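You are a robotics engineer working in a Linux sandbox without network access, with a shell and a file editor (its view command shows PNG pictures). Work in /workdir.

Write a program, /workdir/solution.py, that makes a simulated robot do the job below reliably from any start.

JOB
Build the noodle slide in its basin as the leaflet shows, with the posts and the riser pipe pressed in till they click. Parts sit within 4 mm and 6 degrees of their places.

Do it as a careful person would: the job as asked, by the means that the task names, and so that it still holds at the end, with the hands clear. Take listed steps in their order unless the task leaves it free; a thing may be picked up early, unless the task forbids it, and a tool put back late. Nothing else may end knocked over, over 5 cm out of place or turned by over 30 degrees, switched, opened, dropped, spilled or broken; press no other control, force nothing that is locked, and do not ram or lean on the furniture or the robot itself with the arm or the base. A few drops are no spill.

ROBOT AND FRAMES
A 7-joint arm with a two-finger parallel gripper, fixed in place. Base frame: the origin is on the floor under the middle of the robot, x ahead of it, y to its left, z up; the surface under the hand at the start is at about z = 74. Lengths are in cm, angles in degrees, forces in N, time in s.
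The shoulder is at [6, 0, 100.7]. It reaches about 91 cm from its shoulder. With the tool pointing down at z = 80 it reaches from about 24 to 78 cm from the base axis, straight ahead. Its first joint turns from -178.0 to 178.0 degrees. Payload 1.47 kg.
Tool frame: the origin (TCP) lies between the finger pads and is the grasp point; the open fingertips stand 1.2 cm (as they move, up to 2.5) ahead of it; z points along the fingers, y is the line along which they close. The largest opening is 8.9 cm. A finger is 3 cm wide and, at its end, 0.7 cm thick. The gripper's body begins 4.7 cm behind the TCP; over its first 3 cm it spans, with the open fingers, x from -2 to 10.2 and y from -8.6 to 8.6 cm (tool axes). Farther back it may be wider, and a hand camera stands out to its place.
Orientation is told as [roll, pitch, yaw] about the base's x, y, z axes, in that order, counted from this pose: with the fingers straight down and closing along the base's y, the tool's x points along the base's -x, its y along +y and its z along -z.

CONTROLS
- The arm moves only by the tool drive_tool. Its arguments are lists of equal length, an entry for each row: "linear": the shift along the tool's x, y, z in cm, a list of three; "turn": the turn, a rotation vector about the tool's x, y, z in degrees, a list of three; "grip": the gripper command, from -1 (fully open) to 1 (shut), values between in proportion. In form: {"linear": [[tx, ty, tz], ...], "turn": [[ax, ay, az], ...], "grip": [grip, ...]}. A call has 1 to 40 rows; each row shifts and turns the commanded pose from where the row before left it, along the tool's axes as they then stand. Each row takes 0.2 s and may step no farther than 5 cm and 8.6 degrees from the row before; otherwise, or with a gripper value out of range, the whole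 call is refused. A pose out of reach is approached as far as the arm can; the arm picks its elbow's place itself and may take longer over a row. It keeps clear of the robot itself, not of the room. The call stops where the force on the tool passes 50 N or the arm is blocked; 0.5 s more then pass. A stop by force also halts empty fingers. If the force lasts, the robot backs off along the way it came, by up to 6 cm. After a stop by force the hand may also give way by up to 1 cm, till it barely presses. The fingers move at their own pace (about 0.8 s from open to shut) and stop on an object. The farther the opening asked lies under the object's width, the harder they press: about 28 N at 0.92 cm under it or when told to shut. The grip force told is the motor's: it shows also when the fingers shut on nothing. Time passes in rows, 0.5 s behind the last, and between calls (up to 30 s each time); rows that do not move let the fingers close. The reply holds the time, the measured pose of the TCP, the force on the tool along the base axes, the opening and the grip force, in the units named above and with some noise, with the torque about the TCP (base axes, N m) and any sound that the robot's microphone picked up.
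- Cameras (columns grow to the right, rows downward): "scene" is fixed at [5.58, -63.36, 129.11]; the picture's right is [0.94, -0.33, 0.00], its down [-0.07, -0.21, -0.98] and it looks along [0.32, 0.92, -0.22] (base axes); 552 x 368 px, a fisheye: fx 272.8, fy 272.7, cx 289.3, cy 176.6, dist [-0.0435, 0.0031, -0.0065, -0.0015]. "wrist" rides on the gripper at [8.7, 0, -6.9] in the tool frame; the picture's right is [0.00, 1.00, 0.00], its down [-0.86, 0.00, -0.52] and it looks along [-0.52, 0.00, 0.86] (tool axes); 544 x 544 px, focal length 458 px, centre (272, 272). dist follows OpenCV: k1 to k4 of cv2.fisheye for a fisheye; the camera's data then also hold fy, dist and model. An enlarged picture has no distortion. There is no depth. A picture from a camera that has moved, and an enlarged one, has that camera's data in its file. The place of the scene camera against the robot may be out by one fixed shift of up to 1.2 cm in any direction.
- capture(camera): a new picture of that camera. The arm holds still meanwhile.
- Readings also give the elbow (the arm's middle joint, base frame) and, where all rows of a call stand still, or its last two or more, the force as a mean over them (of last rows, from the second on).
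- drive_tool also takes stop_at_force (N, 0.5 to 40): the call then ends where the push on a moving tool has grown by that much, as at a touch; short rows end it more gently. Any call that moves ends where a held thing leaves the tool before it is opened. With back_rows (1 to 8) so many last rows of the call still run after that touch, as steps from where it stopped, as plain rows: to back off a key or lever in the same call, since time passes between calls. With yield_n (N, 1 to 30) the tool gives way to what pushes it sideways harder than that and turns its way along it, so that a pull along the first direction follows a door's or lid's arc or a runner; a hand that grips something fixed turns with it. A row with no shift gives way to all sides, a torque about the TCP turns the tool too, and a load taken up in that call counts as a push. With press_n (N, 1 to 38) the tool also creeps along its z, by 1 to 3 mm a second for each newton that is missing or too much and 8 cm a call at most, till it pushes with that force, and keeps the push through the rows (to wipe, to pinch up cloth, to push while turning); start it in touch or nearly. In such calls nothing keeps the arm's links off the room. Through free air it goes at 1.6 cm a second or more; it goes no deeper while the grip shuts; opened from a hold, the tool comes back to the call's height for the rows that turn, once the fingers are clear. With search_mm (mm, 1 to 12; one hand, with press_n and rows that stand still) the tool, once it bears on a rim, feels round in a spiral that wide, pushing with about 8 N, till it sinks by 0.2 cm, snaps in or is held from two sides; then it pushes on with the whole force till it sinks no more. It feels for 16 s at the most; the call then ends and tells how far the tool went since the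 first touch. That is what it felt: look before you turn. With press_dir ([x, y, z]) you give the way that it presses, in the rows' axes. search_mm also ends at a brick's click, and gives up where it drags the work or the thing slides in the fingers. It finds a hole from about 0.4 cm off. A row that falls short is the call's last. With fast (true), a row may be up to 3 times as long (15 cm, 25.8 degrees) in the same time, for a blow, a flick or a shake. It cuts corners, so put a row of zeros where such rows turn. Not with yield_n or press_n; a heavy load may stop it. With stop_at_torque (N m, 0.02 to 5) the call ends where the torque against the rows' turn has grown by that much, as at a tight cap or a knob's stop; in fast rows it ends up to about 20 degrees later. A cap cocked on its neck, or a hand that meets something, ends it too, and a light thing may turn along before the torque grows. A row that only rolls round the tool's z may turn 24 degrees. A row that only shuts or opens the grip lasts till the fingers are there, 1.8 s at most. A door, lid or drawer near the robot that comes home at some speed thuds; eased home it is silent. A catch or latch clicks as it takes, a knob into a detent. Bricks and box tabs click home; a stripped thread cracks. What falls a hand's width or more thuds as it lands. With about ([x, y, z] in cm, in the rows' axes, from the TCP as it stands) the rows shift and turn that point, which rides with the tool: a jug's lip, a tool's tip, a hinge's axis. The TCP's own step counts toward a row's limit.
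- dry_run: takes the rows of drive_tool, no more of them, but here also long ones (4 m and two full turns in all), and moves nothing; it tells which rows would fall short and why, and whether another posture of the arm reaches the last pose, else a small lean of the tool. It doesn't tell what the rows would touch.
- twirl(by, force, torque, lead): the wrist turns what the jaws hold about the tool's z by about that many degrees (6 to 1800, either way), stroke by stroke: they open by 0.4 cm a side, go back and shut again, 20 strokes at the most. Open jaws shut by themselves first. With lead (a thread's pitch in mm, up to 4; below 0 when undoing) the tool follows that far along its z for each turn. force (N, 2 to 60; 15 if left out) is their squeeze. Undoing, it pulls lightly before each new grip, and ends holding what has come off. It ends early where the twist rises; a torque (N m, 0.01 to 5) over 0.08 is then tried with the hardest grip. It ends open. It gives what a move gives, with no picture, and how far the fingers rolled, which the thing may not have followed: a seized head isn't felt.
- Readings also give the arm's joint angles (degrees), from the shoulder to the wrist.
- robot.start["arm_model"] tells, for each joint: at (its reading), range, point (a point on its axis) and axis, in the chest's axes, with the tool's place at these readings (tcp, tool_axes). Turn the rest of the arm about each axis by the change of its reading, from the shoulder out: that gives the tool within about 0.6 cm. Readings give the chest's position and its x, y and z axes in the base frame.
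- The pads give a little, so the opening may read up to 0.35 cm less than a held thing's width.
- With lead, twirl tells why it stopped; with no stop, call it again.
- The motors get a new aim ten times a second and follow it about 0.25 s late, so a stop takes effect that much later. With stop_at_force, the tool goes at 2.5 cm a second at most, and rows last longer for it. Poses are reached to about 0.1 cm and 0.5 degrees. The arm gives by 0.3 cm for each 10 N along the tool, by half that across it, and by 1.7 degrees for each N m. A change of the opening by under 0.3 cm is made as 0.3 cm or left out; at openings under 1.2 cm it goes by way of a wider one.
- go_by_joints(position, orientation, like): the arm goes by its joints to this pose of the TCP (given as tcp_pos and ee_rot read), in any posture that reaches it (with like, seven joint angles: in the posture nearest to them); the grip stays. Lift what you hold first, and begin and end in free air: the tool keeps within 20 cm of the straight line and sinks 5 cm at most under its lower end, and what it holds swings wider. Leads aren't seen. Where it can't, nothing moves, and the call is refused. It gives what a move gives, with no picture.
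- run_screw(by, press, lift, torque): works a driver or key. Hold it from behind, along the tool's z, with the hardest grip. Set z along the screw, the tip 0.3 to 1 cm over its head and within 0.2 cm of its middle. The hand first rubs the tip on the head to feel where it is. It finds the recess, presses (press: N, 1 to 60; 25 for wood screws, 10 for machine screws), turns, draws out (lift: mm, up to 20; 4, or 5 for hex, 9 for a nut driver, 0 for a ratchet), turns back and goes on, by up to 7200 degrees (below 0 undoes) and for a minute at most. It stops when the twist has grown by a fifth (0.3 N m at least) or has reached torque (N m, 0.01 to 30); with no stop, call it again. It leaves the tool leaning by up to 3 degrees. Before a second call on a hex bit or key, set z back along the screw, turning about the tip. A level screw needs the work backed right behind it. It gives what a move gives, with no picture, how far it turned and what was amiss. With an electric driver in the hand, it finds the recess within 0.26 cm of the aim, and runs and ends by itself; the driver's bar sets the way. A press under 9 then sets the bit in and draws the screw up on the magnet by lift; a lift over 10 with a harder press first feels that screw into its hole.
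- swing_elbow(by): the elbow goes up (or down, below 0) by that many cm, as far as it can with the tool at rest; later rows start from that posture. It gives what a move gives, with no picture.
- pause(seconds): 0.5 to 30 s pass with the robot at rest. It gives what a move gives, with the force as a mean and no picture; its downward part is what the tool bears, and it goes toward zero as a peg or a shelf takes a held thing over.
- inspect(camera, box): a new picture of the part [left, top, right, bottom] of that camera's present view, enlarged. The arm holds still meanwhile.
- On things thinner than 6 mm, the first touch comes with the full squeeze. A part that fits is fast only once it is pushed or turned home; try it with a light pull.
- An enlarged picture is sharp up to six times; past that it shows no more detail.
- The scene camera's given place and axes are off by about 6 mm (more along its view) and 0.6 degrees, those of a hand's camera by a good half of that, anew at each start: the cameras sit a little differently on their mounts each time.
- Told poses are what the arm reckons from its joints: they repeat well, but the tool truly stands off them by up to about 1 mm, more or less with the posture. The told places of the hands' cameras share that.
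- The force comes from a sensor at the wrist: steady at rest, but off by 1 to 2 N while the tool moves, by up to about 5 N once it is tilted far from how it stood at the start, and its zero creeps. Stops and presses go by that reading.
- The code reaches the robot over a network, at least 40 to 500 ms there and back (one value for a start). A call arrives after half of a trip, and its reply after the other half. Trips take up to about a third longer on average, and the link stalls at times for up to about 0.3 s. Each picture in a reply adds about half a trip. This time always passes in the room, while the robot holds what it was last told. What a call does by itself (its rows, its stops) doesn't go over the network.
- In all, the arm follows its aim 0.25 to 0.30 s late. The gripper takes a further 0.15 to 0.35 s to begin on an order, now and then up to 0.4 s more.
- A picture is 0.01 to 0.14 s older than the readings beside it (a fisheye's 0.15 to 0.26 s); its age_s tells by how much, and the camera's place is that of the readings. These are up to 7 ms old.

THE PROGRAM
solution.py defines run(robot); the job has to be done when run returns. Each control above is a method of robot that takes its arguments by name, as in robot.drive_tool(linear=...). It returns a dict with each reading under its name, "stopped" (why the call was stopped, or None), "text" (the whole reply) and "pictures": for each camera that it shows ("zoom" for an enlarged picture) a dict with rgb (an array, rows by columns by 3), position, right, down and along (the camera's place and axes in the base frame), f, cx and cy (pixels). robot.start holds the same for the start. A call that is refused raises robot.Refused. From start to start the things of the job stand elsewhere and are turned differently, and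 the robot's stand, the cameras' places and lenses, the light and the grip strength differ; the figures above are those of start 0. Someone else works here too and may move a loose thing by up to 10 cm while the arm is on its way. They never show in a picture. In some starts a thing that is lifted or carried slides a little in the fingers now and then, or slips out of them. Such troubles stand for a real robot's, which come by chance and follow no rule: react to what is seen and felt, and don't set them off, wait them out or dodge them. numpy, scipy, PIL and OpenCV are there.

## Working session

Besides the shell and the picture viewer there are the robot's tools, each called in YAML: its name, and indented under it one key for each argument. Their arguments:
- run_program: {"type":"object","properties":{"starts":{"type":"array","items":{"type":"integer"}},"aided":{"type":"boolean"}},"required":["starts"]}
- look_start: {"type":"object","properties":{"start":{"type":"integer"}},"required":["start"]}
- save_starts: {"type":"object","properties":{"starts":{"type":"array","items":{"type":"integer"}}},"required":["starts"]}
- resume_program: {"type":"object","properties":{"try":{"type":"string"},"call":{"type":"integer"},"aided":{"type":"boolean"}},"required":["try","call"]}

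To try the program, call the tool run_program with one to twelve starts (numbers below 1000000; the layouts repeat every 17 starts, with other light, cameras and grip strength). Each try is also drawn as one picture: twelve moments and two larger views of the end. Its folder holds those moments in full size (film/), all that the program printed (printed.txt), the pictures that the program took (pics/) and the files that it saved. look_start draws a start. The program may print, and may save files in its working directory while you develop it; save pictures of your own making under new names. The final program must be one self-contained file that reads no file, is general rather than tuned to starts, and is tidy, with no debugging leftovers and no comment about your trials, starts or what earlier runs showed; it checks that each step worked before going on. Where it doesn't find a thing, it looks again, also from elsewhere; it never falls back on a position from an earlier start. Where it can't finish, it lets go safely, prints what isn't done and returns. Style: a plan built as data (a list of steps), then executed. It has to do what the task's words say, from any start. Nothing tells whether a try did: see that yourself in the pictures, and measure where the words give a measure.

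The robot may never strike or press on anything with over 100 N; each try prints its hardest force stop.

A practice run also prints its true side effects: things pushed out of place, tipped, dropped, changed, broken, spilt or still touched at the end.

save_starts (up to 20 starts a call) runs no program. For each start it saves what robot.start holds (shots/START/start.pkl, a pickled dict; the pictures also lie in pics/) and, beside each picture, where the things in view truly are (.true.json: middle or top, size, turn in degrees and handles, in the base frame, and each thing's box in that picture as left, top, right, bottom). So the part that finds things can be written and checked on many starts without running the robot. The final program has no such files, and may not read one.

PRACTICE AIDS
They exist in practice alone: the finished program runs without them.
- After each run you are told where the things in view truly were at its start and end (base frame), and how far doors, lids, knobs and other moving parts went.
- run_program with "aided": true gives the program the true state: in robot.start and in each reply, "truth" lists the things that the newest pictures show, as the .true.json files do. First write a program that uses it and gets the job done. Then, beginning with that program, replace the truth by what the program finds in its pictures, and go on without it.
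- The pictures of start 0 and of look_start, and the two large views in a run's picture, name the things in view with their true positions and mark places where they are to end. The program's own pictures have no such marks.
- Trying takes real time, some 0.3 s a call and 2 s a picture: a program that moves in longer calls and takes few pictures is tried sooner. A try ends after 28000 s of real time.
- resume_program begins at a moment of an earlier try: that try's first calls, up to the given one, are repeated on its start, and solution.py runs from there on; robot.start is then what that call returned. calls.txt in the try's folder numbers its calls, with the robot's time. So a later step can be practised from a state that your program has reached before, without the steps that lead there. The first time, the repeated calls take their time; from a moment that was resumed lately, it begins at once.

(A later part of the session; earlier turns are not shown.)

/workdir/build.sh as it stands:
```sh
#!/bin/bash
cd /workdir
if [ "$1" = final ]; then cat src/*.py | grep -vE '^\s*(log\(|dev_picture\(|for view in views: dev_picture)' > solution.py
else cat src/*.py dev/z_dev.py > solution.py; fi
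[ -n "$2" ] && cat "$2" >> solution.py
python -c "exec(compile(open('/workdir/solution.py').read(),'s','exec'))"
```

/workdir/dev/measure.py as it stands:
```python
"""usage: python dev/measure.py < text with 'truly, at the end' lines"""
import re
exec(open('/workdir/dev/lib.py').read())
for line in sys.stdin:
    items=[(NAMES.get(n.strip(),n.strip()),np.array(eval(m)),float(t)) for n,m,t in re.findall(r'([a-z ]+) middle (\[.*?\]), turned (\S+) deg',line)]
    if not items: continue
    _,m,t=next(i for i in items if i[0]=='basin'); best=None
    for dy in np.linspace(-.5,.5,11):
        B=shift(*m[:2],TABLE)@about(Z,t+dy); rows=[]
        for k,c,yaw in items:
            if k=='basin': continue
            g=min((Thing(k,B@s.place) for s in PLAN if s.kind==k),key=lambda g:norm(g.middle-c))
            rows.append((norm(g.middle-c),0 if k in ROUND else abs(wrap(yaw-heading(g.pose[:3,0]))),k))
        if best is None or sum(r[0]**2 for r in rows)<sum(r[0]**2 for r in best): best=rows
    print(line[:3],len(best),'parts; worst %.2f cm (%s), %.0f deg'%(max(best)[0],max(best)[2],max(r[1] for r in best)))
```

run_program:
  starts: [35,36,37,38,39,40]
  aided: false

```text
start 35: the program ran to its end; ended at 1632 s after 735 calls; force stops 0; side effects: none; picture: runs/032_start35/film.png
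truly, at the start (base frame, cm): noodle basin middle [41.7, 5.0, 76.1], turned -90.0 degrees; long chute middle [65.2, 28.8, 76.7], turned 1.0 degrees; short chute middle [30.4, 49.7, 76.5], turned 150.0 degrees; long chute middle [46.6, 38.0, 76.7], turned -172.0 degrees; relish dish middle [29.7, 31.7, 75.6], turned 68.0 degrees; relish dish middle [48.6, 29.8, 75.6], turned 166.0 degrees; relish dish middle [23.0, 6.0, 75.6], turned -141.0 degrees; pump screen middle [28.1, -38.4, 75.8], turned -121.0 degrees; water pump middle [25.0, -27.2, 77.6], turned -9.0 degrees; pump spout middle [57.7, 55.4, 75.8], turned -51.0 degrees; noodle strainer middle [38.6, -25.8, 76.2], turned -90.0 degrees; short post middle [31.2, -17.1, 75.0], turned 54.0 degrees; short post middle [26.6, -10.0, 75.0], turned -38.0 degrees; medium post middle [54.9, -35.8, 80.0], turned -65.0 degrees; medium post middle [54.3, -22.3, 80.0], turned -65.0 degrees; tall post middle [56.4, -26.8, 82.3], turned -65.0 degrees
truly, at the end (base frame, cm): noodle basin middle [41.5, 4.9, 76.1], turned -90.0 degrees; long chute middle [34.5, 1.5, 81.8], turned 90.0 degrees; short chute middle [43.7, -6.9, 86.7], turned -180.0 degrees; long chute middle [48.5, 5.3, 91.3], turned -90.0 degrees; relish dish middle [41.5, 8.9, 79.2], turned -25.0 degrees; relish dish middle [41.6, -1.5, 79.2], turned 45.0 degrees; relish dish middle [41.6, 3.7, 79.2], turned -90.0 degrees; pump screen middle [48.6, 18.4, 76.6], turned -41.0 degrees; water pump middle [48.6, 18.3, 78.4], turned 82.0 degrees; pump spout middle [48.6, 16.4, 97.0], turned -91.0 degrees; noodle strainer middle [35.3, 16.1, 77.0], turned 43.0 degrees; medium post middle [40.3, -6.9, 80.1], turned 90.0 degrees; medium post middle [47.1, -6.9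, 80.1], turned 153.0 degrees; tall post middle [48.5, -0.3, 82.3], turned 16.0 degrees; tall post middle [48.5, 10.7, 82.3], turned -51.0 degrees; riser pipe middle [48.6, 18.3, 88.7], turned 17.0 degrees
Trying again: the short post does not click.
Trying again: there is no clear way.
Trying again: the short post does not click.
The noodle slide is built.

start 36: the program ran to its end; ended at 1057 s after 633 calls; force stops 0; side effects: none; picture: runs/032_start36/film.png
truly, at the start (base frame, cm): noodle basin middle [47.1, 16.8, 76.1], turned -88.0 degrees; long chute middle [44.2, 39.1, 76.7], turned -180.0 degrees; short chute middle [67.9, 55.4, 76.5], turned -178.0 degrees; long chute middle [53.6, 47.0, 76.7], turned -178.0 degrees; relish dish middle [45.9, 54.5, 75.6], turned -57.0 degrees; relish dish middle [56.2, 65.5, 75.6], turned -2.0 degrees; relish dish middle [29.5, 30.0, 75.6], turned -98.0 degrees; pump screen middle [32.0, -13.7, 75.8], turned 32.0 degrees; water pump middle [36.9, -35.3, 77.6], turned -66.0 degrees; pump spout middle [38.3, 68.5, 75.8], turned -39.0 degrees; noodle strainer middle [43.9, -9.5, 76.2], turned -80.0 degrees; short post middle [43.4, -18.7, 75.0], turned 82.0 degrees; short post middle [70.9, -9.7, 75.0], turned 165.0 degrees; medium post middle [53.6, -18.2, 80.0], turned -90.0 degrees; medium post middle [58.8, -5.7, 80.0], turned -90.0 degrees; tall post middle [58.8, -10.7, 82.3], turned -90.0 degrees
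truly, at the end (base frame, cm): noodle basin middle [47.1, 16.8, 76.1], turned -88.0 degrees; long chute middle [54.1, 17.3, 91.3], turned -88.0 degrees; short chute middle [49.7, 5.0, 86.7], turned -178.0 degrees; long chute middle [40.2, 13.2, 81.8], turned 92.0 degrees; relish dish middle [47.0, 20.7, 79.2], turned -172.0 degrees; relish dish middle [47.4, 10.4, 79.2], turned 53.0 degrees; relish dish middle [47.2, 15.5, 79.2], turned -21.0 degrees; pump screen middle [53.7, 30.4, 76.6], turned 80.0 degrees; water pump middle [53.7, 30.4, 78.4], turned 56.0 degrees; pump spout middle [53.9, 28.5, 97.0], turned -87.0 degrees; noodle strainer middle [40.5, 27.7, 77.0], turned 99.0 degrees; medium post middle [53.0, 5.1, 80.1], turned -104.0 degrees; medium post middle [46.2, 4.9, 80.1], turned -166.0 degrees; tall post middle [54.3, 11.8, 82.3], turned -36.0 degrees; tall post middle [53.9, 22.8, 82.3], turned -100.0 degrees; riser pipe middle [53.7, 30.4, 88.7], turned 24.0 degrees
Trying again: the short post does not click.
Trying again: it slipped out of the fingers.
The noodle slide is built.

start 37: the program ran to its end; ended at 1395 s after 792 calls; force stops 0; side effects: none; picture: runs/032_start37/film.png
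truly, at the start (base frame, cm): noodle basin middle [47.7, 11.6, 76.1], turned -91.0 degrees; long chute middle [50.2, 35.7, 76.7], turned -180.0 degrees; short chute middle [50.0, 50.6, 76.5], turned 178.0 degrees; long chute middle [49.8, 43.8, 76.7], turned 179.0 degrees; relish dish middle [35.5, 62.0, 75.6], turned 72.0 degrees; relish dish middle [30.0, 54.8, 75.6], turned 99.0 degrees; relish dish middle [27.2, 45.3, 75.6], turned 42.0 degrees; pump screen middle [41.0, -26.7, 75.8], turned -165.0 degrees; water pump middle [31.3, -12.4, 77.6], turned 163.0 degrees; pump spout middle [56.9, 60.0, 75.8], turned -129.0 degrees; noodle strainer middle [41.8, -17.2, 76.2], turned -91.0 degrees; short post middle [64.4, -37.2, 75.0], turned -157.0 degrees; short post middle [78.4, -11.1, 75.0], turned -141.0 degrees; medium post middle [52.9, -24.4, 80.0], turned -85.0 degrees; medium post middle [57.0, -11.5, 80.0], turned -85.0 degrees; tall post middle [57.4, -16.5, 82.3], turned -85.0 degrees
truly, at the end (base frame, cm): noodle basin middle [47.6, 11.4, 76.1], turned -91.0 degrees; long chute middle [40.6, 8.2, 81.8], turned 88.0 degrees; short chute middle [49.5, -0.5, 86.7], turned 179.0 degrees; long chute middle [54.7, 11.5, 91.3], turned -91.0 degrees; relish dish middle [47.5, 5.0, 79.2], turned 80.0 degrees; relish dish middle [47.7, 10.2, 79.2], turned 99.0 degrees; relish dish middle [47.7, 15.4, 79.2], turned -63.0 degrees; pump screen middle [54.9, 24.9, 76.6], turned -47.0 degrees; water pump middle [55.0, 24.9, 78.4], turned -141.0 degrees; pump spout middle [55.0, 23.0, 97.0], turned -90.0 degrees; noodle strainer middle [41.7, 22.8, 77.0], turned 59.0 degrees; medium post middle [52.9, -0.5, 80.1], turned -95.0 degrees; medium post middle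 [46.1, -0.4, 80.1], turned -169.0 degrees; tall post middle [54.5, 6.0, 82.3], turned -12.0 degrees; tall post middle [54.7, 17.0, 82.3], turned -64.0 degrees; riser pipe middle [55.0, 24.9, 88.7], turned -43.0 degrees
Trying again: the screen is not where it was.
Trying again: the short post does not click.
Trying again: the short post does not click.
Trying again: it slipped out of the fingers.
Trying again: it slipped out of the fingers.
The noodle slide is built.

start 38: the program ran to its end; ended at 1147 s after 663 calls; force stops 0; side effects: none; picture: runs/032_start38/film.png
truly, at the start (base frame, cm): noodle basin middle [50.3, 25.2, 76.1], turned -78.0 degrees; long chute middle [52.4, 49.9, 76.7], turned -178.0 degrees; short chute middle [59.2, 70.1, 76.5], turned 87.0 degrees; long chute middle [50.1, 57.7, 76.7], turned -179.0 degrees; relish dish middle [28.0, 41.0, 75.6], turned -13.0 degrees; relish dish middle [34.3, 66.4, 75.6], turned 131.0 degrees; relish dish middle [33.5, 58.3, 75.6], turned 23.0 degrees; pump screen middle [33.0, -20.9, 75.8], turned -171.0 degrees; water pump middle [29.4, 4.1, 77.6], turned -114.0 degrees; pump spout middle [48.7, 70.2, 75.8], turned -106.0 degrees; noodle strainer middle [41.4, -1.3, 76.2], turned -86.0 degrees; short post middle [63.4, -5.2, 75.0], turned 146.0 degrees; short post middle [30.1, -7.8, 75.0], turned 119.0 degrees; medium post middle [51.6, -16.7, 80.0], turned -88.0 degrees; medium post middle [56.3, -4.0, 80.0], turned -88.0 degrees; tall post middle [56.5, -9.0, 82.3], turned -88.0 degrees
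truly, at the end (base frame, cm): noodle basin middle [50.1, 24.8, 76.1], turned -76.0 degrees; long chute middle [56.8, 26.8, 91.3], turned -76.0 degrees; short chute middle [55.0, 13.8, 86.7], turned -166.0 degrees; long chute middle [44.1, 20.0, 81.8], turned 104.0 degrees; relish dish middle [49.3, 28.7, 79.2], turned -54.0 degrees; relish dish middle [51.6, 18.5, 79.2], turned 134.0 degrees; relish dish middle [50.4, 23.7, 79.2], turned 64.0 degrees; pump screen middle [53.9, 39.6, 76.6], turned -148.0 degrees; water pump middle [53.9, 39.6, 78.4], turned -87.0 degrees; pump spout middle [54.4, 37.8, 97.0], turned -77.0 degrees; noodle strainer middle [41.5, 34.3, 77.0], turned 27.0 degrees; medium post middle [58.3, 14.6, 80.1], turned -91.0 degrees; medium post middle [51.6, 13.0, 80.1], turned -152.0 degrees; tall post middle [58.2, 21.4, 82.3], turned -13.0 degrees; tall post middle [55.6, 32.1, 82.3], turned -34.0 degrees; riser pipe middle [53.9, 39.6, 88.7], turned 29.0 degrees
Trying again: the long chute is not where it was.
Trying again: the long chute is not seen in the fingers.
The noodle slide is built.

start 39: the program ran to its end; ended at 1459 s after 806 calls; force stops 0; side effects: none; picture: runs/032_start39/film.png
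truly, at the start (base frame, cm): noodle basin middle [51.0, 4.8, 76.1], turned -94.0 degrees; long chute middle [44.0, 29.8, 76.7], turned -8.0 degrees; short chute middle [53.7, 45.5, 76.5], turned 180.0 degrees; long chute middle [49.1, 38.1, 76.7], turned 178.0 degrees; relish dish middle [32.4, 41.1, 75.6], turned -133.0 degrees; relish dish middle [27.9, 31.5, 75.6], turned 119.0 degrees; relish dish middle [53.6, 56.6, 75.6], turned 31.0 degrees; pump screen middle [38.8, -33.4, 75.8], turned 146.0 degrees; water pump middle [64.8, -46.8, 77.6], turned -152.0 degrees; pump spout middle [40.3, 53.6, 75.8], turned -164.0 degrees; noodle strainer middle [36.8, -22.8, 76.2], turned -5.0 degrees; short post middle [72.3, -36.4, 75.0], turned -150.0 degrees; short post middle [47.5, -43.3, 75.0], turned -39.0 degrees; medium post middle [54.4, -31.3, 80.0], turned -101.0 degrees; medium post middle [61.9, -20.0, 80.0], turned -101.0 degrees; tall post middle [60.9, -24.9, 82.3], turned -101.0 degrees
truly, at the end (base frame, cm): noodle basin middle [51.1, 4.8, 76.1], turned -94.0 degrees; long chute middle [43.9, 2.0, 81.8], turned 86.0 degrees; short chute middle [52.4, -7.1, 86.7], turned 176.0 degrees; long chute middle [58.1, 4.6, 91.3], turned -94.0 degrees; relish dish middle [51.4, 8.9, 79.2], turned 67.0 degrees; relish dish middle [51.0, 3.7, 79.2], turned -157.0 degrees; relish dish middle [50.7, -1.6, 79.2], turned 28.0 degrees; pump screen middle [59.0, 17.8, 76.6], turned -157.0 degrees; water pump middle [59.1, 17.7, 78.4], turned 172.0 degrees; pump spout middle [58.9, 15.8, 97.0], turned -94.0 degrees; noodle strainer middle [45.8, 16.5, 77.0], turned 157.0 degrees; medium post middle [55.8, -7.3, 80.1], turned -122.0 degrees; medium post middle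 [49.0, -6.8, 80.1], turned 179.0 degrees; tall post middle [58.5, 10.1, 82.3], turned -40.0 degrees; tall post middle [57.7, -0.9, 82.3], turned -33.0 degrees; riser pipe middle [59.1, 17.7, 88.7], turned 1.0 degrees
Trying again: the strainer is not where it was.
Trying again: it slipped out of the fingers.
Trying again: the fingers missed the pump.
Trying again: it slipped out of the fingers.
Trying again: the short post does not click.
Trying again: the short post does not click.
Trying again: it slipped out of the fingers.
The noodle slide is built.

start 40: the program ran to its end; ended at 1035 s after 612 calls; force stops 0; side effects: none; picture: runs/032_start40/film.png
truly, at the start (base frame, cm): noodle basin middle [44.9, 15.7, 76.1], turned -90.0 degrees; long chute middle [45.2, 64.2, 76.7], turned 72.0 degrees; short chute middle [58.3, 63.2, 76.5], turned 80.0 degrees; long chute middle [48.1, 44.9, 76.7], turned 15.0 degrees; relish dish middle [32.1, 39.0, 75.6], turned -14.0 degrees; relish dish middle [30.8, 46.7, 75.6], turned 21.0 degrees; relish dish middle [32.9, 56.6, 75.6], turned -83.0 degrees; pump screen middle [36.1, -8.9, 75.8], turned 0.0 degrees; water pump middle [39.4, -33.3, 77.6], turned 155.0 degrees; pump spout middle [31.2, 67.5, 75.8], turned -32.0 degrees; noodle strainer middle [39.8, -19.7, 76.2], turned 149.0 degrees; short post middle [64.1, -0.3, 75.0], turned 58.0 degrees; short post middle [48.1, -8.3, 75.0], turned -152.0 degrees; medium post middle [61.3, -24.8, 80.0], turned -66.0 degrees; medium post middle [61.0, -11.3, 80.0], turned -66.0 degrees; tall post middle [63.0, -15.8, 82.3], turned -66.0 degrees
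truly, at the end (base frame, cm): noodle basin middle [45.0, 15.7, 76.1], turned -90.0 degrees; long chute middle [38.0, 12.4, 81.8], turned 90.0 degrees; short chute middle [47.1, 3.9, 86.7], turned 180.0 degrees; long chute middle [51.9, 16.1, 91.3], turned -90.0 degrees; relish dish middle [45.0, 9.3, 79.2], turned 5.0 degrees; relish dish middle [45.0, 14.6, 79.2], turned -10.0 degrees; relish dish middle [45.0, 19.7, 79.2], turned -131.0 degrees; pump screen middle [51.9, 29.2, 76.6], turned 36.0 degrees; water pump middle [51.9, 29.2, 78.4], turned -135.0 degrees; pump spout middle [51.9, 27.3, 97.0], turned -89.0 degrees; noodle strainer middle [38.8, 26.9, 77.0], turned -78.0 degrees; medium post middle [50.5, 3.9, 80.1], turned 66.0 degrees; medium post middle [43.7, 3.9, 80.1], turned -170.0 degrees; tall post middle [52.0, 10.5, 82.3], turned 4.0 degrees; tall post middle [51.9, 21.5, 82.3], turned -54.0 degrees; riser pipe middle [51.9, 29.2, 88.7], turned 21.0 degrees
Trying again: the short post does not click.
The noodle slide is built.
```

```bash
cd /workdir && cp solution.py dev/final_032.py && cp -r src dev/src_032 && python dev/measure.py <<'EOF'
35: noodle basin middle [41.5, 4.9, 76.1], turned -90.0 degrees; long chute middle [34.5, 1.5, 81.8], turned 90.0 degrees; short chute middle [43.7, -6.9, 86.7], turned -180.0 degrees; long chute middle [48.5, 5.3, 91.3], turned -90.0 degrees; relish dish middle [41.5, 8.9, 79.2], turned -25.0 degrees; relish dish middle [41.6, -1.5, 79.2], turned 45.0 degrees; relish dish middle [41.6, 3.7, 79.2], turned -90.0 degrees; pump screen middle [48.6, 18.4, 76.6], turned -41.0 degrees; water pump middle [48.6, 18.3, 78.4], turned 82.0 degrees; pump spout middle [48.6, 16.4, 97.0], turned -91.0 degrees; noodle strainer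 middle [35.3, 16.1, 77.0], turned 43.0 degrees; medium post middle [40.3, -6.9, 80.1], turned 90.0 degrees; medium post middle [47.1, -6.9, 80.1], turned 153.0 degrees; tall post middle [48.5, -0.3, 82.3], turned 16.0 degrees; tall post middle [48.5, 10.7, 82.3], turned -51.0 degrees; riser pipe middle [48.6, 18.3, 88.7], turned 17.0 degrees
36: noodle basin middle [47.1, 16.8, 76.1], turned -88.0 degrees; long chute middle [54.1, 17.3, 91.3], turned -88.0 degrees; short chute middle [49.7, 5.0, 86.7], turned -178.0 degrees; long chute middle [40.2, 13.2, 81.8], turned 92.0 degrees; relish dish middle [47.0, 20.7, 79.2], turned -172.0 degrees; relish dish middle [47.4, 10.4, 79.2], turned 53.0 degrees; relish dish middle [47.2, 15.5, 79.2], turned -21.0 degrees; pump screen middle [53.7, 30.4, 76.6], turned 80.0 degrees; water pump middle [53.7, 30.4, 78.4], turned 56.0 degrees; pump spout middle [53.9, 28.5, 97.0], turned -87.0 degrees; noodle strainer middle [40.5, 27.7, 77.0], turned 99.0 degrees; medium post middle [53.0, 5.1, 80.1], turned -104.0 degrees; medium post middle [46.2, 4.9, 80.1], turned -166.0 degrees; tall post middle [54.3, 11.8, 82.3], turned -36.0 degrees; tall post middle [53.9, 22.8, 82.3], turned -100.0 degrees; riser pipe middle [53.7, 30.4, 88.7], turned 24.0 degrees
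37: noodle basin middle [47.6, 11.4, 76.1], turned -91.0 degrees; long chute middle [40.6, 8.2, 81.8], turned 88.0 degrees; short chute middle [49.5, -0.5, 86.7], turned 179.0 degrees; long chute middle [54.7, 11.5, 91.3], turned -91.0 degrees; relish dish middle [47.5, 5.0, 79.2], turned 80.0 degrees; relish dish middle [47.7, 10.2, 79.2], turned 99.0 degrees; relish dish middle [47.7, 15.4, 79.2], turned -63.0 degrees; pump screen middle [54.9, 24.9, 76.6], turned -47.0 degrees; water pump middle [55.0, 24.9, 78.4], turned -141.0 degrees; pump spout middle [55.0, 23.0, 97.0], turned -90.0 degrees; noodle strainer middle [41.7, 22.8, 77.0], turned 59.0 degrees; medium post middle [52.9, -0.5, 80.1], turned -95.0 degrees; medium post middle [46.1, -0.4, 80.1], turned -169.0 degrees; tall post middle [54.5, 6.0, 82.3], turned -12.0 degrees; tall post middle [54.7, 17.0, 82.3], turned -64.0 degrees; riser pipe middle [55.0, 24.9, 88.7], turned -43.0 degrees
38: noodle basin middle [50.1, 24.8, 76.1], turned -76.0 degrees; long chute middle [56.8, 26.8, 91.3], turned -76.0 degrees; short chute middle [55.0, 13.8, 86.7], turned -166.0 degrees; long chute middle [44.1, 20.0, 81.8], turned 104.0 degrees; relish dish middle [49.3, 28.7, 79.2], turned -54.0 degrees; relish dish middle [51.6, 18.5, 79.2], turned 134.0 degrees; relish dish middle [50.4, 23.7, 79.2], turned 64.0 degrees; pump screen middle [53.9, 39.6, 76.6], turned -148.0 degrees; water pump middle [53.9, 39.6, 78.4], turned -87.0 degrees; pump spout middle [54.4, 37.8, 97.0], turned -77.0 degrees; noodle strainer middle [41.5, 34.3, 77.0], turned 27.0 degrees; medium post middle [58.3, 14.6, 80.1], turned -91.0 degrees; medium post middle [51.6, 13.0, 80.1], turned -152.0 degrees; tall post middle [58.2, 21.4, 82.3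], turned -13.0 degrees; tall post middle [55.6, 32.1, 82.3], turned -34.0 degrees; riser pipe middle [53.9, 39.6, 88.7], turned 29.0 degrees
39: noodle basin middle [51.1, 4.8, 76.1], turned -94.0 degrees; long chute middle [43.9, 2.0, 81.8], turned 86.0 degrees; short chute middle [52.4, -7.1, 86.7], turned 176.0 degrees; long chute middle [58.1, 4.6, 91.3], turned -94.0 degrees; relish dish middle [51.4, 8.9, 79.2], turned 67.0 degrees; relish dish middle [51.0, 3.7, 79.2], turned -157.0 degrees; relish dish middle [50.7, -1.6, 79.2], turned 28.0 degrees; pump screen middle [59.0, 17.8, 76.6], turned -157.0 degrees; water pump middle [59.1, 17.7, 78.4], turned 172.0 degrees; pump spout middle [58.9, 15.8, 97.0], turned -94.0 degrees; noodle strainer middle [45.8, 16.5, 77.0], turned 157.0 degrees; medium post middle [55.8, -7.3, 80.1], turned -122.0 degrees; medium post middle [49.0, -6.8, 80.1], turned 179.0 degrees; tall post middle [58.5, 10.1, 82.3], turned -40.0 degrees; tall post middle [57.7, -0.9, 82.3], turned -33.0 degrees; riser pipe middle [59.1, 17.7, 88.7], turned 1.0 degrees
40: noodle basin middle [45.0, 15.7, 76.1], turned -90.0 degrees; long chute middle [38.0, 12.4, 81.8], turned 90.0 degrees; short chute middle [47.1, 3.9, 86.7], turned 180.0 degrees; long chute middle [51.9, 16.1, 91.3], turned -90.0 degrees; relish dish middle [45.0, 9.3, 79.2], turned 5.0 degrees; relish dish middle [45.0, 14.6, 79.2], turned -10.0 degrees; relish dish middle [45.0, 19.7, 79.2], turned -131.0 degrees; pump screen middle [51.9, 29.2, 76.6], turned 36.0 degrees; water pump middle [51.9, 29.2, 78.4], turned -135.0 degrees; pump spout middle [51.9, 27.3, 97.0], turned -89.0 degrees; noodle strainer middle [38.8, 26.9, 77.0], turned -78.0 degrees; medium post middle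 [50.5, 3.9, 80.1], turned 66.0 degrees; medium post middle [43.7, 3.9, 80.1], turned -170.0 degrees; tall post middle [52.0, 10.5, 82.3], turned 4.0 degrees; tall post middle [51.9, 21.5, 82.3], turned -54.0 degrees; riser pipe middle [51.9, 29.2, 88.7], turned 21.0 degrees
EOF
cat dev/rp.py; for s in 35 38 39; do echo "== $s"; grep -n -B3 pause runs/032_start$s/calls.txt | grep -E "pause|capture" | cut -c1-60 | tr '\n' ';'; echo; done
```

```text
35: 15 parts; worst 0.31 cm (spout), 1 deg
36: 15 parts; worst 0.32 cm (spout), 1 deg
37: 15 parts; worst 0.30 cm (spout), 1 deg
38: 15 parts; worst 0.33 cm (spout), 0 deg
39: 15 parts; worst 0.28 cm (spout), 0 deg
40: 15 parts; worst 0.27 cm (spout), 1 deg
# rp.py RUN call... : montage of a run's own pictures by call number of the capture
import sys,glob,cv2,numpy as np,json
run=sys.argv[1]
caps=[int(l.split()[0]) for l in open(f'/workdir/runs/{run}/calls.txt') if 'capture' in l]
fs=sorted(glob.glob(f'/workdir/runs/{run}/pics/*_wrist.png'),key=lambda f:int(f.split('/')[-1].split('_')[0]))[1:]
m=dict(zip(caps,fs)); ims=[]
for n in sys.argv[2:]:
    im=cv2.imread(m[int(n)]); cv2.putText(im,n,(5,20),0,0.7,(255,255,255),2); ims.append(im)
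    print(n,m[int(n)].split('/')[-1],np.round(json.load(open(m[int(n)][:-3]+'json'))['position'],1))
c=3 if len(ims)!=4 else 2
while len(ims)>c and len(ims)%c: ims.append(ims[0]*0)
cv2.imwrite('/workdir/pics/a.png',np.vstack([np.hstack(ims[i:i+c]) for i in range(0,len(ims),c)]))
== 35
245:245 535.8 s pause;328:328 769.4 s pause;400:400 938.2 s pause;
== 38
425-425 733.3 s capture;426:426 735.5 s pause;474-474 813.6 s capture;475:475 816.3 s pause;
== 39
46-46 89.6 s capture;47:47 91.9 s pause;125:125 219.8 s pause;181:181 315.5 s pause;200:200 346.3 s pause;368:368 638.6 s pause;461:461 862.8 s pause;507:507 970.6 s pause;
```

```bash
cd /workdir && sed -n 310,330p runs/032_start35/calls.txt | tr '\n' ';'; echo; sed -n 456,476p runs/032_start38/calls.txt | tr '\n' ';'; echo; sed -n 160,202p runs/032_start39/calls.txt | tr '\n' ';'; echo
python dev/rp.py 032_start38 $(grep capture runs/032_start38/calls.txt | awk '$1>=415 && $1<=474{print $1}' | tail -6)
```

```text
310 713.1 s capture;311 733.9 s drive_tool;312 737.6 s go_by_joints;313 740.9 s drive_tool;314 741.4 s capture;315 744.7 s drive_tool;316 746.0 s drive_tool;317 747.3 s drive_tool;318 749.2 s drive_tool;319 751.2 s drive_tool;320 752.8 s drive_tool;321 755.0 s go_by_joints;322 756.7 s go_by_joints;323 758.4 s drive_tool;324 761.1 s drive_tool;325 762.9 s drive_tool;326 765.1 s drive_tool;327 766.8 s drive_tool;328 769.4 s pause;329 770.7 s drive_tool;330 772.5 s go_by_joints;
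456 785.0 s capture;457 787.9 s go_by_joints;458 788.7 s drive_tool;459 788.7 s capture;460 794.2 s go_by_joints;461 796.6 s go_by_joints;462 798.3 s drive_tool;463 798.4 s capture;464 800.9 s drive_tool;465 801.7 s drive_tool;466 802.5 s drive_tool;467 804.5 s drive_tool;468 806.0 s drive_tool;469 806.9 s drive_tool;470 807.8 s go_by_joints;471 810.2 s go_by_joints;472 812.7 s go_by_joints;473 813.6 s go_by_joints;474 813.6 s capture;475 816.3 s pause;476 818.3 s drive_tool;
160 283.3 s drive_tool;161 284.2 s drive_tool;162 286.8 s drive_tool;163 288.1 s drive_tool;164 289.9 s drive_tool;165 291.2 s drive_tool;166 293.5 s go_by_joints;167 294.3 s drive_tool;168 294.4 s capture;169 296.7 s go_by_joints;170 297.6 s drive_tool;171 297.7 s capture;172 300.2 s drive_tool;173 302.0 s go_by_joints;174 303.8 s go_by_joints;175 305.9 s drive_tool;176 306.0 s capture;177 309.8 s drive_tool;178 310.6 s drive_tool;179 311.5 s drive_tool;180 313.4 s drive_tool;181 315.5 s pause;182 316.8 s drive_tool;183 320.6 s drive_tool;184 322.8 s go_by_joints;185 324.6 s go_by_joints;186 325.4 s drive_tool;187 325.6 s capture;188 327.8 s go_by_joints;189 328.7 s drive_tool;190 328.8 s capture;191 331.3 s drive_tool;192 333.2 s go_by_joints;193 334.9 s go_by_joints;194 337.1 s drive_tool;195 337.2 s capture;196 341.0 s drive_tool;197 341.9 s drive_tool;198 342.8 s drive_tool;199 344.2 s drive_tool;200 346.3 s pause;201 347.8 s drive_tool;202 351.6 s drive_tool;
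446 494_wrist.png [41.9 29.9 92. ]
453 501_wrist.png [41.9 29.8 94.8]
456 505_wrist.png [ 59.3  29.7 111.1]
459 508_wrist.png [ 40.2  37.6 111. ]
463 512_wrist.png [46.8  7.7 94.3]
474 523_wrist.png [41.4 33.  95.5]
```

View /workdir/pics/a.png

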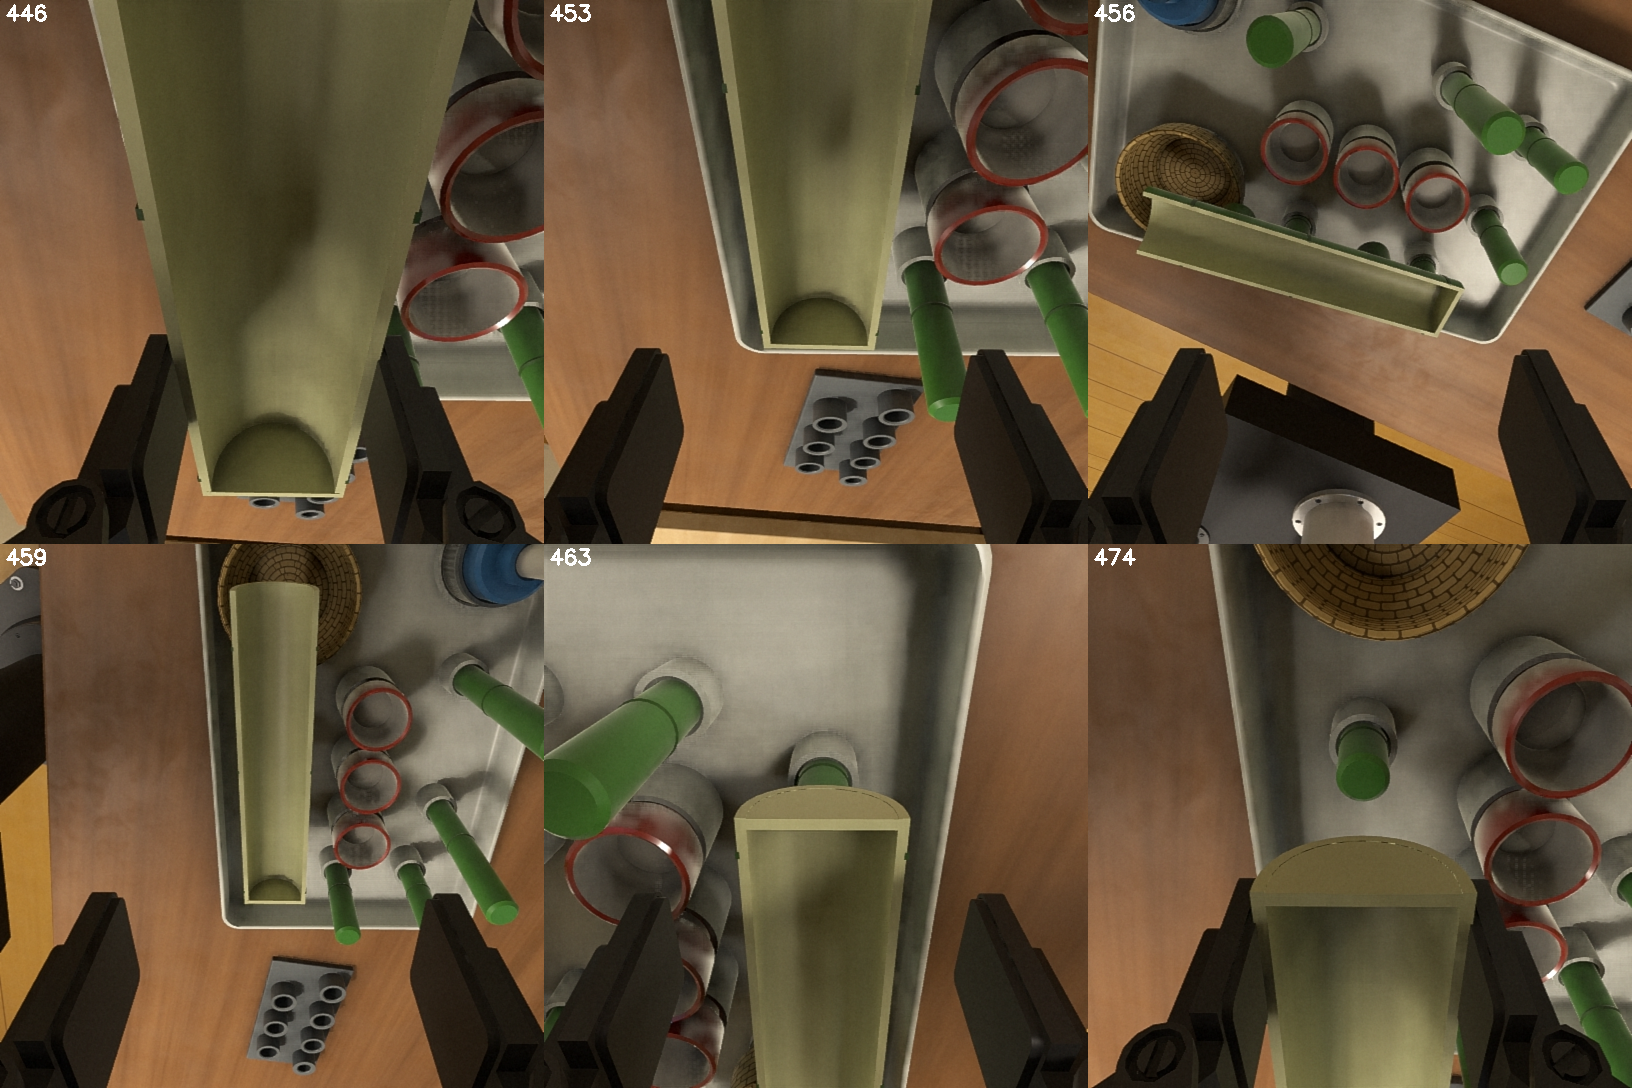

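```bash
cd /workdir && ./build.sh && python dev/rp.py 032_start38 $(grep capture runs/032_start38/calls.txt | awk '$1>=415 && $1<=446{print $1}' | tail -6)
```

```text
420 467_wrist.png [ 50.8  57.5 111.4]
425 472_wrist.png [35.1 57.2 87.4]
431 479_wrist.png [ 50.7  55.7 111.6]
435 483_wrist.png [40.3 55.3 87.2]
444 492_wrist.png [42.2 30.  94.4]
446 494_wrist.png [41.9 29.9 92. ]
```

View /workdir/pics/a.png

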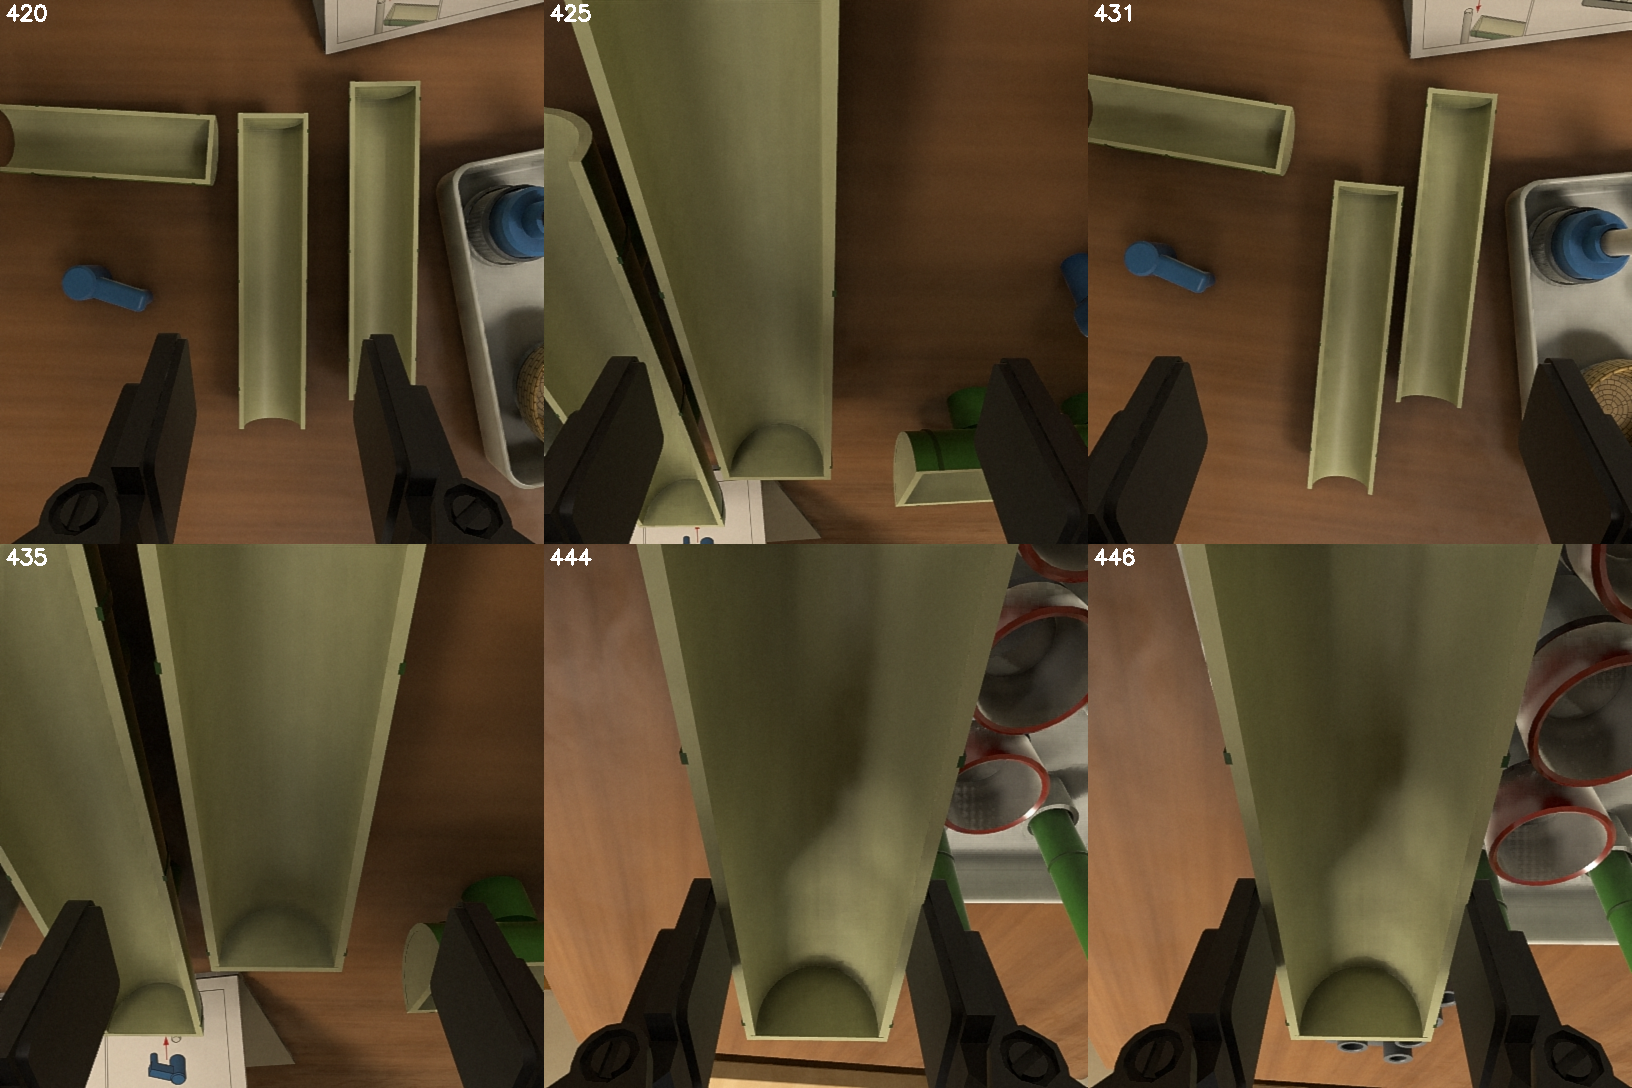

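run_program:
  starts: [35,38,39]
  aided: true

```text
start 35: the program ran to its end; ended at 1627 s after 729 calls; force stops 0; side effects: none; picture: runs/033_start35/film.png
truly, at the start (base frame, cm): noodle basin middle [41.7, 5.0, 76.1], turned -90.0 degrees; long chute middle [65.2, 28.8, 76.7], turned 1.0 degrees; short chute middle [30.4, 49.7, 76.5], turned 150.0 degrees; long chute middle [46.6, 38.0, 76.7], turned -172.0 degrees; relish dish middle [29.7, 31.7, 75.6], turned 68.0 degrees; relish dish middle [48.6, 29.8, 75.6], turned 166.0 degrees; relish dish middle [23.0, 6.0, 75.6], turned -141.0 degrees; pump screen middle [28.1, -38.4, 75.8], turned -121.0 degrees; water pump middle [25.0, -27.2, 77.6], turned -9.0 degrees; pump spout middle [57.7, 55.4, 75.8], turned -51.0 degrees; noodle strainer middle [38.6, -25.8, 76.2], turned -90.0 degrees; short post middle [31.2, -17.1, 75.0], turned 54.0 degrees; short post middle [26.6, -10.0, 75.0], turned -38.0 degrees; medium post middle [54.9, -35.8, 80.0], turned -65.0 degrees; medium post middle [54.3, -22.3, 80.0], turned -65.0 degrees; tall post middle [56.4, -26.8, 82.3], turned -65.0 degrees
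truly, at the end (base frame, cm): noodle basin middle [41.7, 4.9, 76.1], turned -90.0 degrees; long chute middle [34.7, 1.7, 81.8], turned 90.0 degrees; short chute middle [43.9, -6.8, 86.7], turned -180.0 degrees; long chute middle [48.7, 5.3, 91.3], turned -90.0 degrees; relish dish middle [41.7, 8.9, 79.2], turned -5.0 degrees; relish dish middle [41.7, -1.5, 79.2], turned 47.0 degrees; relish dish middle [41.8, 3.7, 79.2], turned 127.0 degrees; pump screen middle [48.7, 18.5, 76.6], turned -38.0 degrees; water pump middle [48.7, 18.5, 78.4], turned 66.0 degrees; pump spout middle [48.7, 16.6, 97.0], turned -91.0 degrees; noodle strainer middle [35.5, 16.2, 77.0], turned 36.0 degrees; medium post middle [40.4, -6.9, 80.1], turned 79.0 degrees; medium post middle [47.2, -6.8, 80.1], turned 163.0 degrees; tall post middle [48.7, -0.2, 82.3], turned 13.0 degrees; tall post middle [48.7, 10.8, 82.3], turned -33.0 degrees; riser pipe middle [48.7, 18.5, 88.7], turned -5.0 degrees
Trying again: the short post does not click.
Trying again: there is no clear way.
Trying again: the short post does not click.
The noodle slide is built.
VERIFY 0.25 cm 3.0 deg spout (0 0.03 -0.25) 3deg

start 38: the program ran to its end; ended at 989 s after 547 calls; force stops 0; side effects: none; picture: runs/033_start38/film.png
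truly, at the start (base frame, cm): noodle basin middle [50.3, 25.2, 76.1], turned -78.0 degrees; long chute middle [52.4, 49.9, 76.7], turned -178.0 degrees; short chute middle [59.2, 70.1, 76.5], turned 87.0 degrees; long chute middle [50.1, 57.7, 76.7], turned -179.0 degrees; relish dish middle [28.0, 41.0, 75.6], turned -13.0 degrees; relish dish middle [34.3, 66.4, 75.6], turned 131.0 degrees; relish dish middle [33.5, 58.3, 75.6], turned 23.0 degrees; pump screen middle [33.0, -20.9, 75.8], turned -171.0 degrees; water pump middle [29.4, 4.1, 77.6], turned -114.0 degrees; pump spout middle [48.7, 70.2, 75.8], turned -106.0 degrees; noodle strainer middle [41.4, -1.3, 76.2], turned -86.0 degrees; short post middle [63.4, -5.2, 75.0], turned 146.0 degrees; short post middle [30.1, -7.8, 75.0], turned 119.0 degrees; medium post middle [51.6, -16.7, 80.0], turned -88.0 degrees; medium post middle [56.3, -4.0, 80.0], turned -88.0 degrees; tall post middle [56.5, -9.0, 82.3], turned -88.0 degrees
truly, at the end (base frame, cm): noodle basin middle [49.8, 24.7, 76.1], turned -78.0 degrees; long chute middle [43.7, 19.9, 81.8], turned 102.0 degrees; short chute middle [54.3, 13.6, 86.7], turned -168.0 degrees; long chute middle [56.6, 26.5, 91.3], turned -78.0 degrees; relish dish middle [49.1, 28.6, 79.2], turned -59.0 degrees; relish dish middle [51.2, 18.5, 79.2], turned 127.0 degrees; relish dish middle [50.2, 23.5, 79.2], turned 86.0 degrees; pump screen middle [53.9, 39.3, 76.6], turned -40.0 degrees; water pump middle [54.0, 39.3, 78.4], turned -81.0 degrees; pump spout middle [54.4, 37.4, 97.0], turned -77.0 degrees; noodle strainer middle [41.5, 34.5, 77.0], turned 35.0 degrees; medium post middle [57.6, 14.3, 80.1], turned -84.0 degrees; medium post middle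 [51.0, 12.9, 80.1], turned -142.0 degrees; tall post middle [57.7, 21.0, 82.3], turned -23.0 degrees; tall post middle [55.5, 31.8, 82.3], turned -42.0 degrees; riser pipe middle [54.0, 39.3, 88.7], turned 37.0 degrees
The noodle slide is built.
VERIFY 0.35 cm 4.0 deg spout (0.18 -0.17 -0.25) 4deg

start 39: the program ran to its end; ended at 1353 s after 725 calls; force stops 0; side effects: none; picture: runs/033_start39/film.png
truly, at the start (base frame, cm): noodle basin middle [51.0, 4.8, 76.1], turned -94.0 degrees; long chute middle [44.0, 29.8, 76.7], turned -8.0 degrees; short chute middle [53.7, 45.5, 76.5], turned 180.0 degrees; long chute middle [49.1, 38.1, 76.7], turned 178.0 degrees; relish dish middle [32.4, 41.1, 75.6], turned -133.0 degrees; relish dish middle [27.9, 31.5, 75.6], turned 119.0 degrees; relish dish middle [53.6, 56.6, 75.6], turned 31.0 degrees; pump screen middle [38.8, -33.4, 75.8], turned 146.0 degrees; water pump middle [64.8, -46.8, 77.6], turned -152.0 degrees; pump spout middle [40.3, 53.6, 75.8], turned -164.0 degrees; noodle strainer middle [36.8, -22.8, 76.2], turned -5.0 degrees; short post middle [72.3, -36.4, 75.0], turned -150.0 degrees; short post middle [47.5, -43.3, 75.0], turned -39.0 degrees; medium post middle [54.4, -31.3, 80.0], turned -101.0 degrees; medium post middle [61.9, -20.0, 80.0], turned -101.0 degrees; tall post middle [60.9, -24.9, 82.3], turned -101.0 degrees
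truly, at the end (base frame, cm): noodle basin middle [50.9, 4.6, 76.1], turned -95.0 degrees; long chute middle [43.6, 1.9, 81.8], turned 85.0 degrees; short chute middle [52.0, -7.3, 86.7], turned 175.0 degrees; long chute middle [57.8, 4.4, 91.3], turned -95.0 degrees; relish dish middle [51.2, 8.7, 79.2], turned 66.0 degrees; relish dish middle [50.8, 3.6, 79.2], turned -169.0 degrees; relish dish middle [50.5, -1.8, 79.2], turned 43.0 degrees; pump screen middle [59.0, 17.5, 76.6], turned 155.0 degrees; water pump middle [59.1, 17.5, 78.4], turned -95.0 degrees; pump spout middle [58.9, 15.6, 97.0], turned -95.0 degrees; noodle strainer middle [45.7, 16.4, 77.0], turned 108.0 degrees; medium post middle [55.4, -7.6, 80.1], turned -105.0 degrees; medium post middle [48.6, -7.0, 80.1], turned -164.0 degrees; tall post middle [57.4, -1.1, 82.3], turned -35.0 degrees; tall post middle [58.3, 9.8, 82.3], turned -68.0 degrees; riser pipe middle [59.1, 17.5, 88.7], turned 30.0 degrees
Trying again: it slipped out of the fingers.
Trying again: the short post does not click.
Trying again: the short post does not click.
Trying again: the short chute is not where it was.
The noodle slide is built.
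VERIFY 0.25 cm 3.0 deg spout (0.01 -0.02 -0.25) 3deg
```

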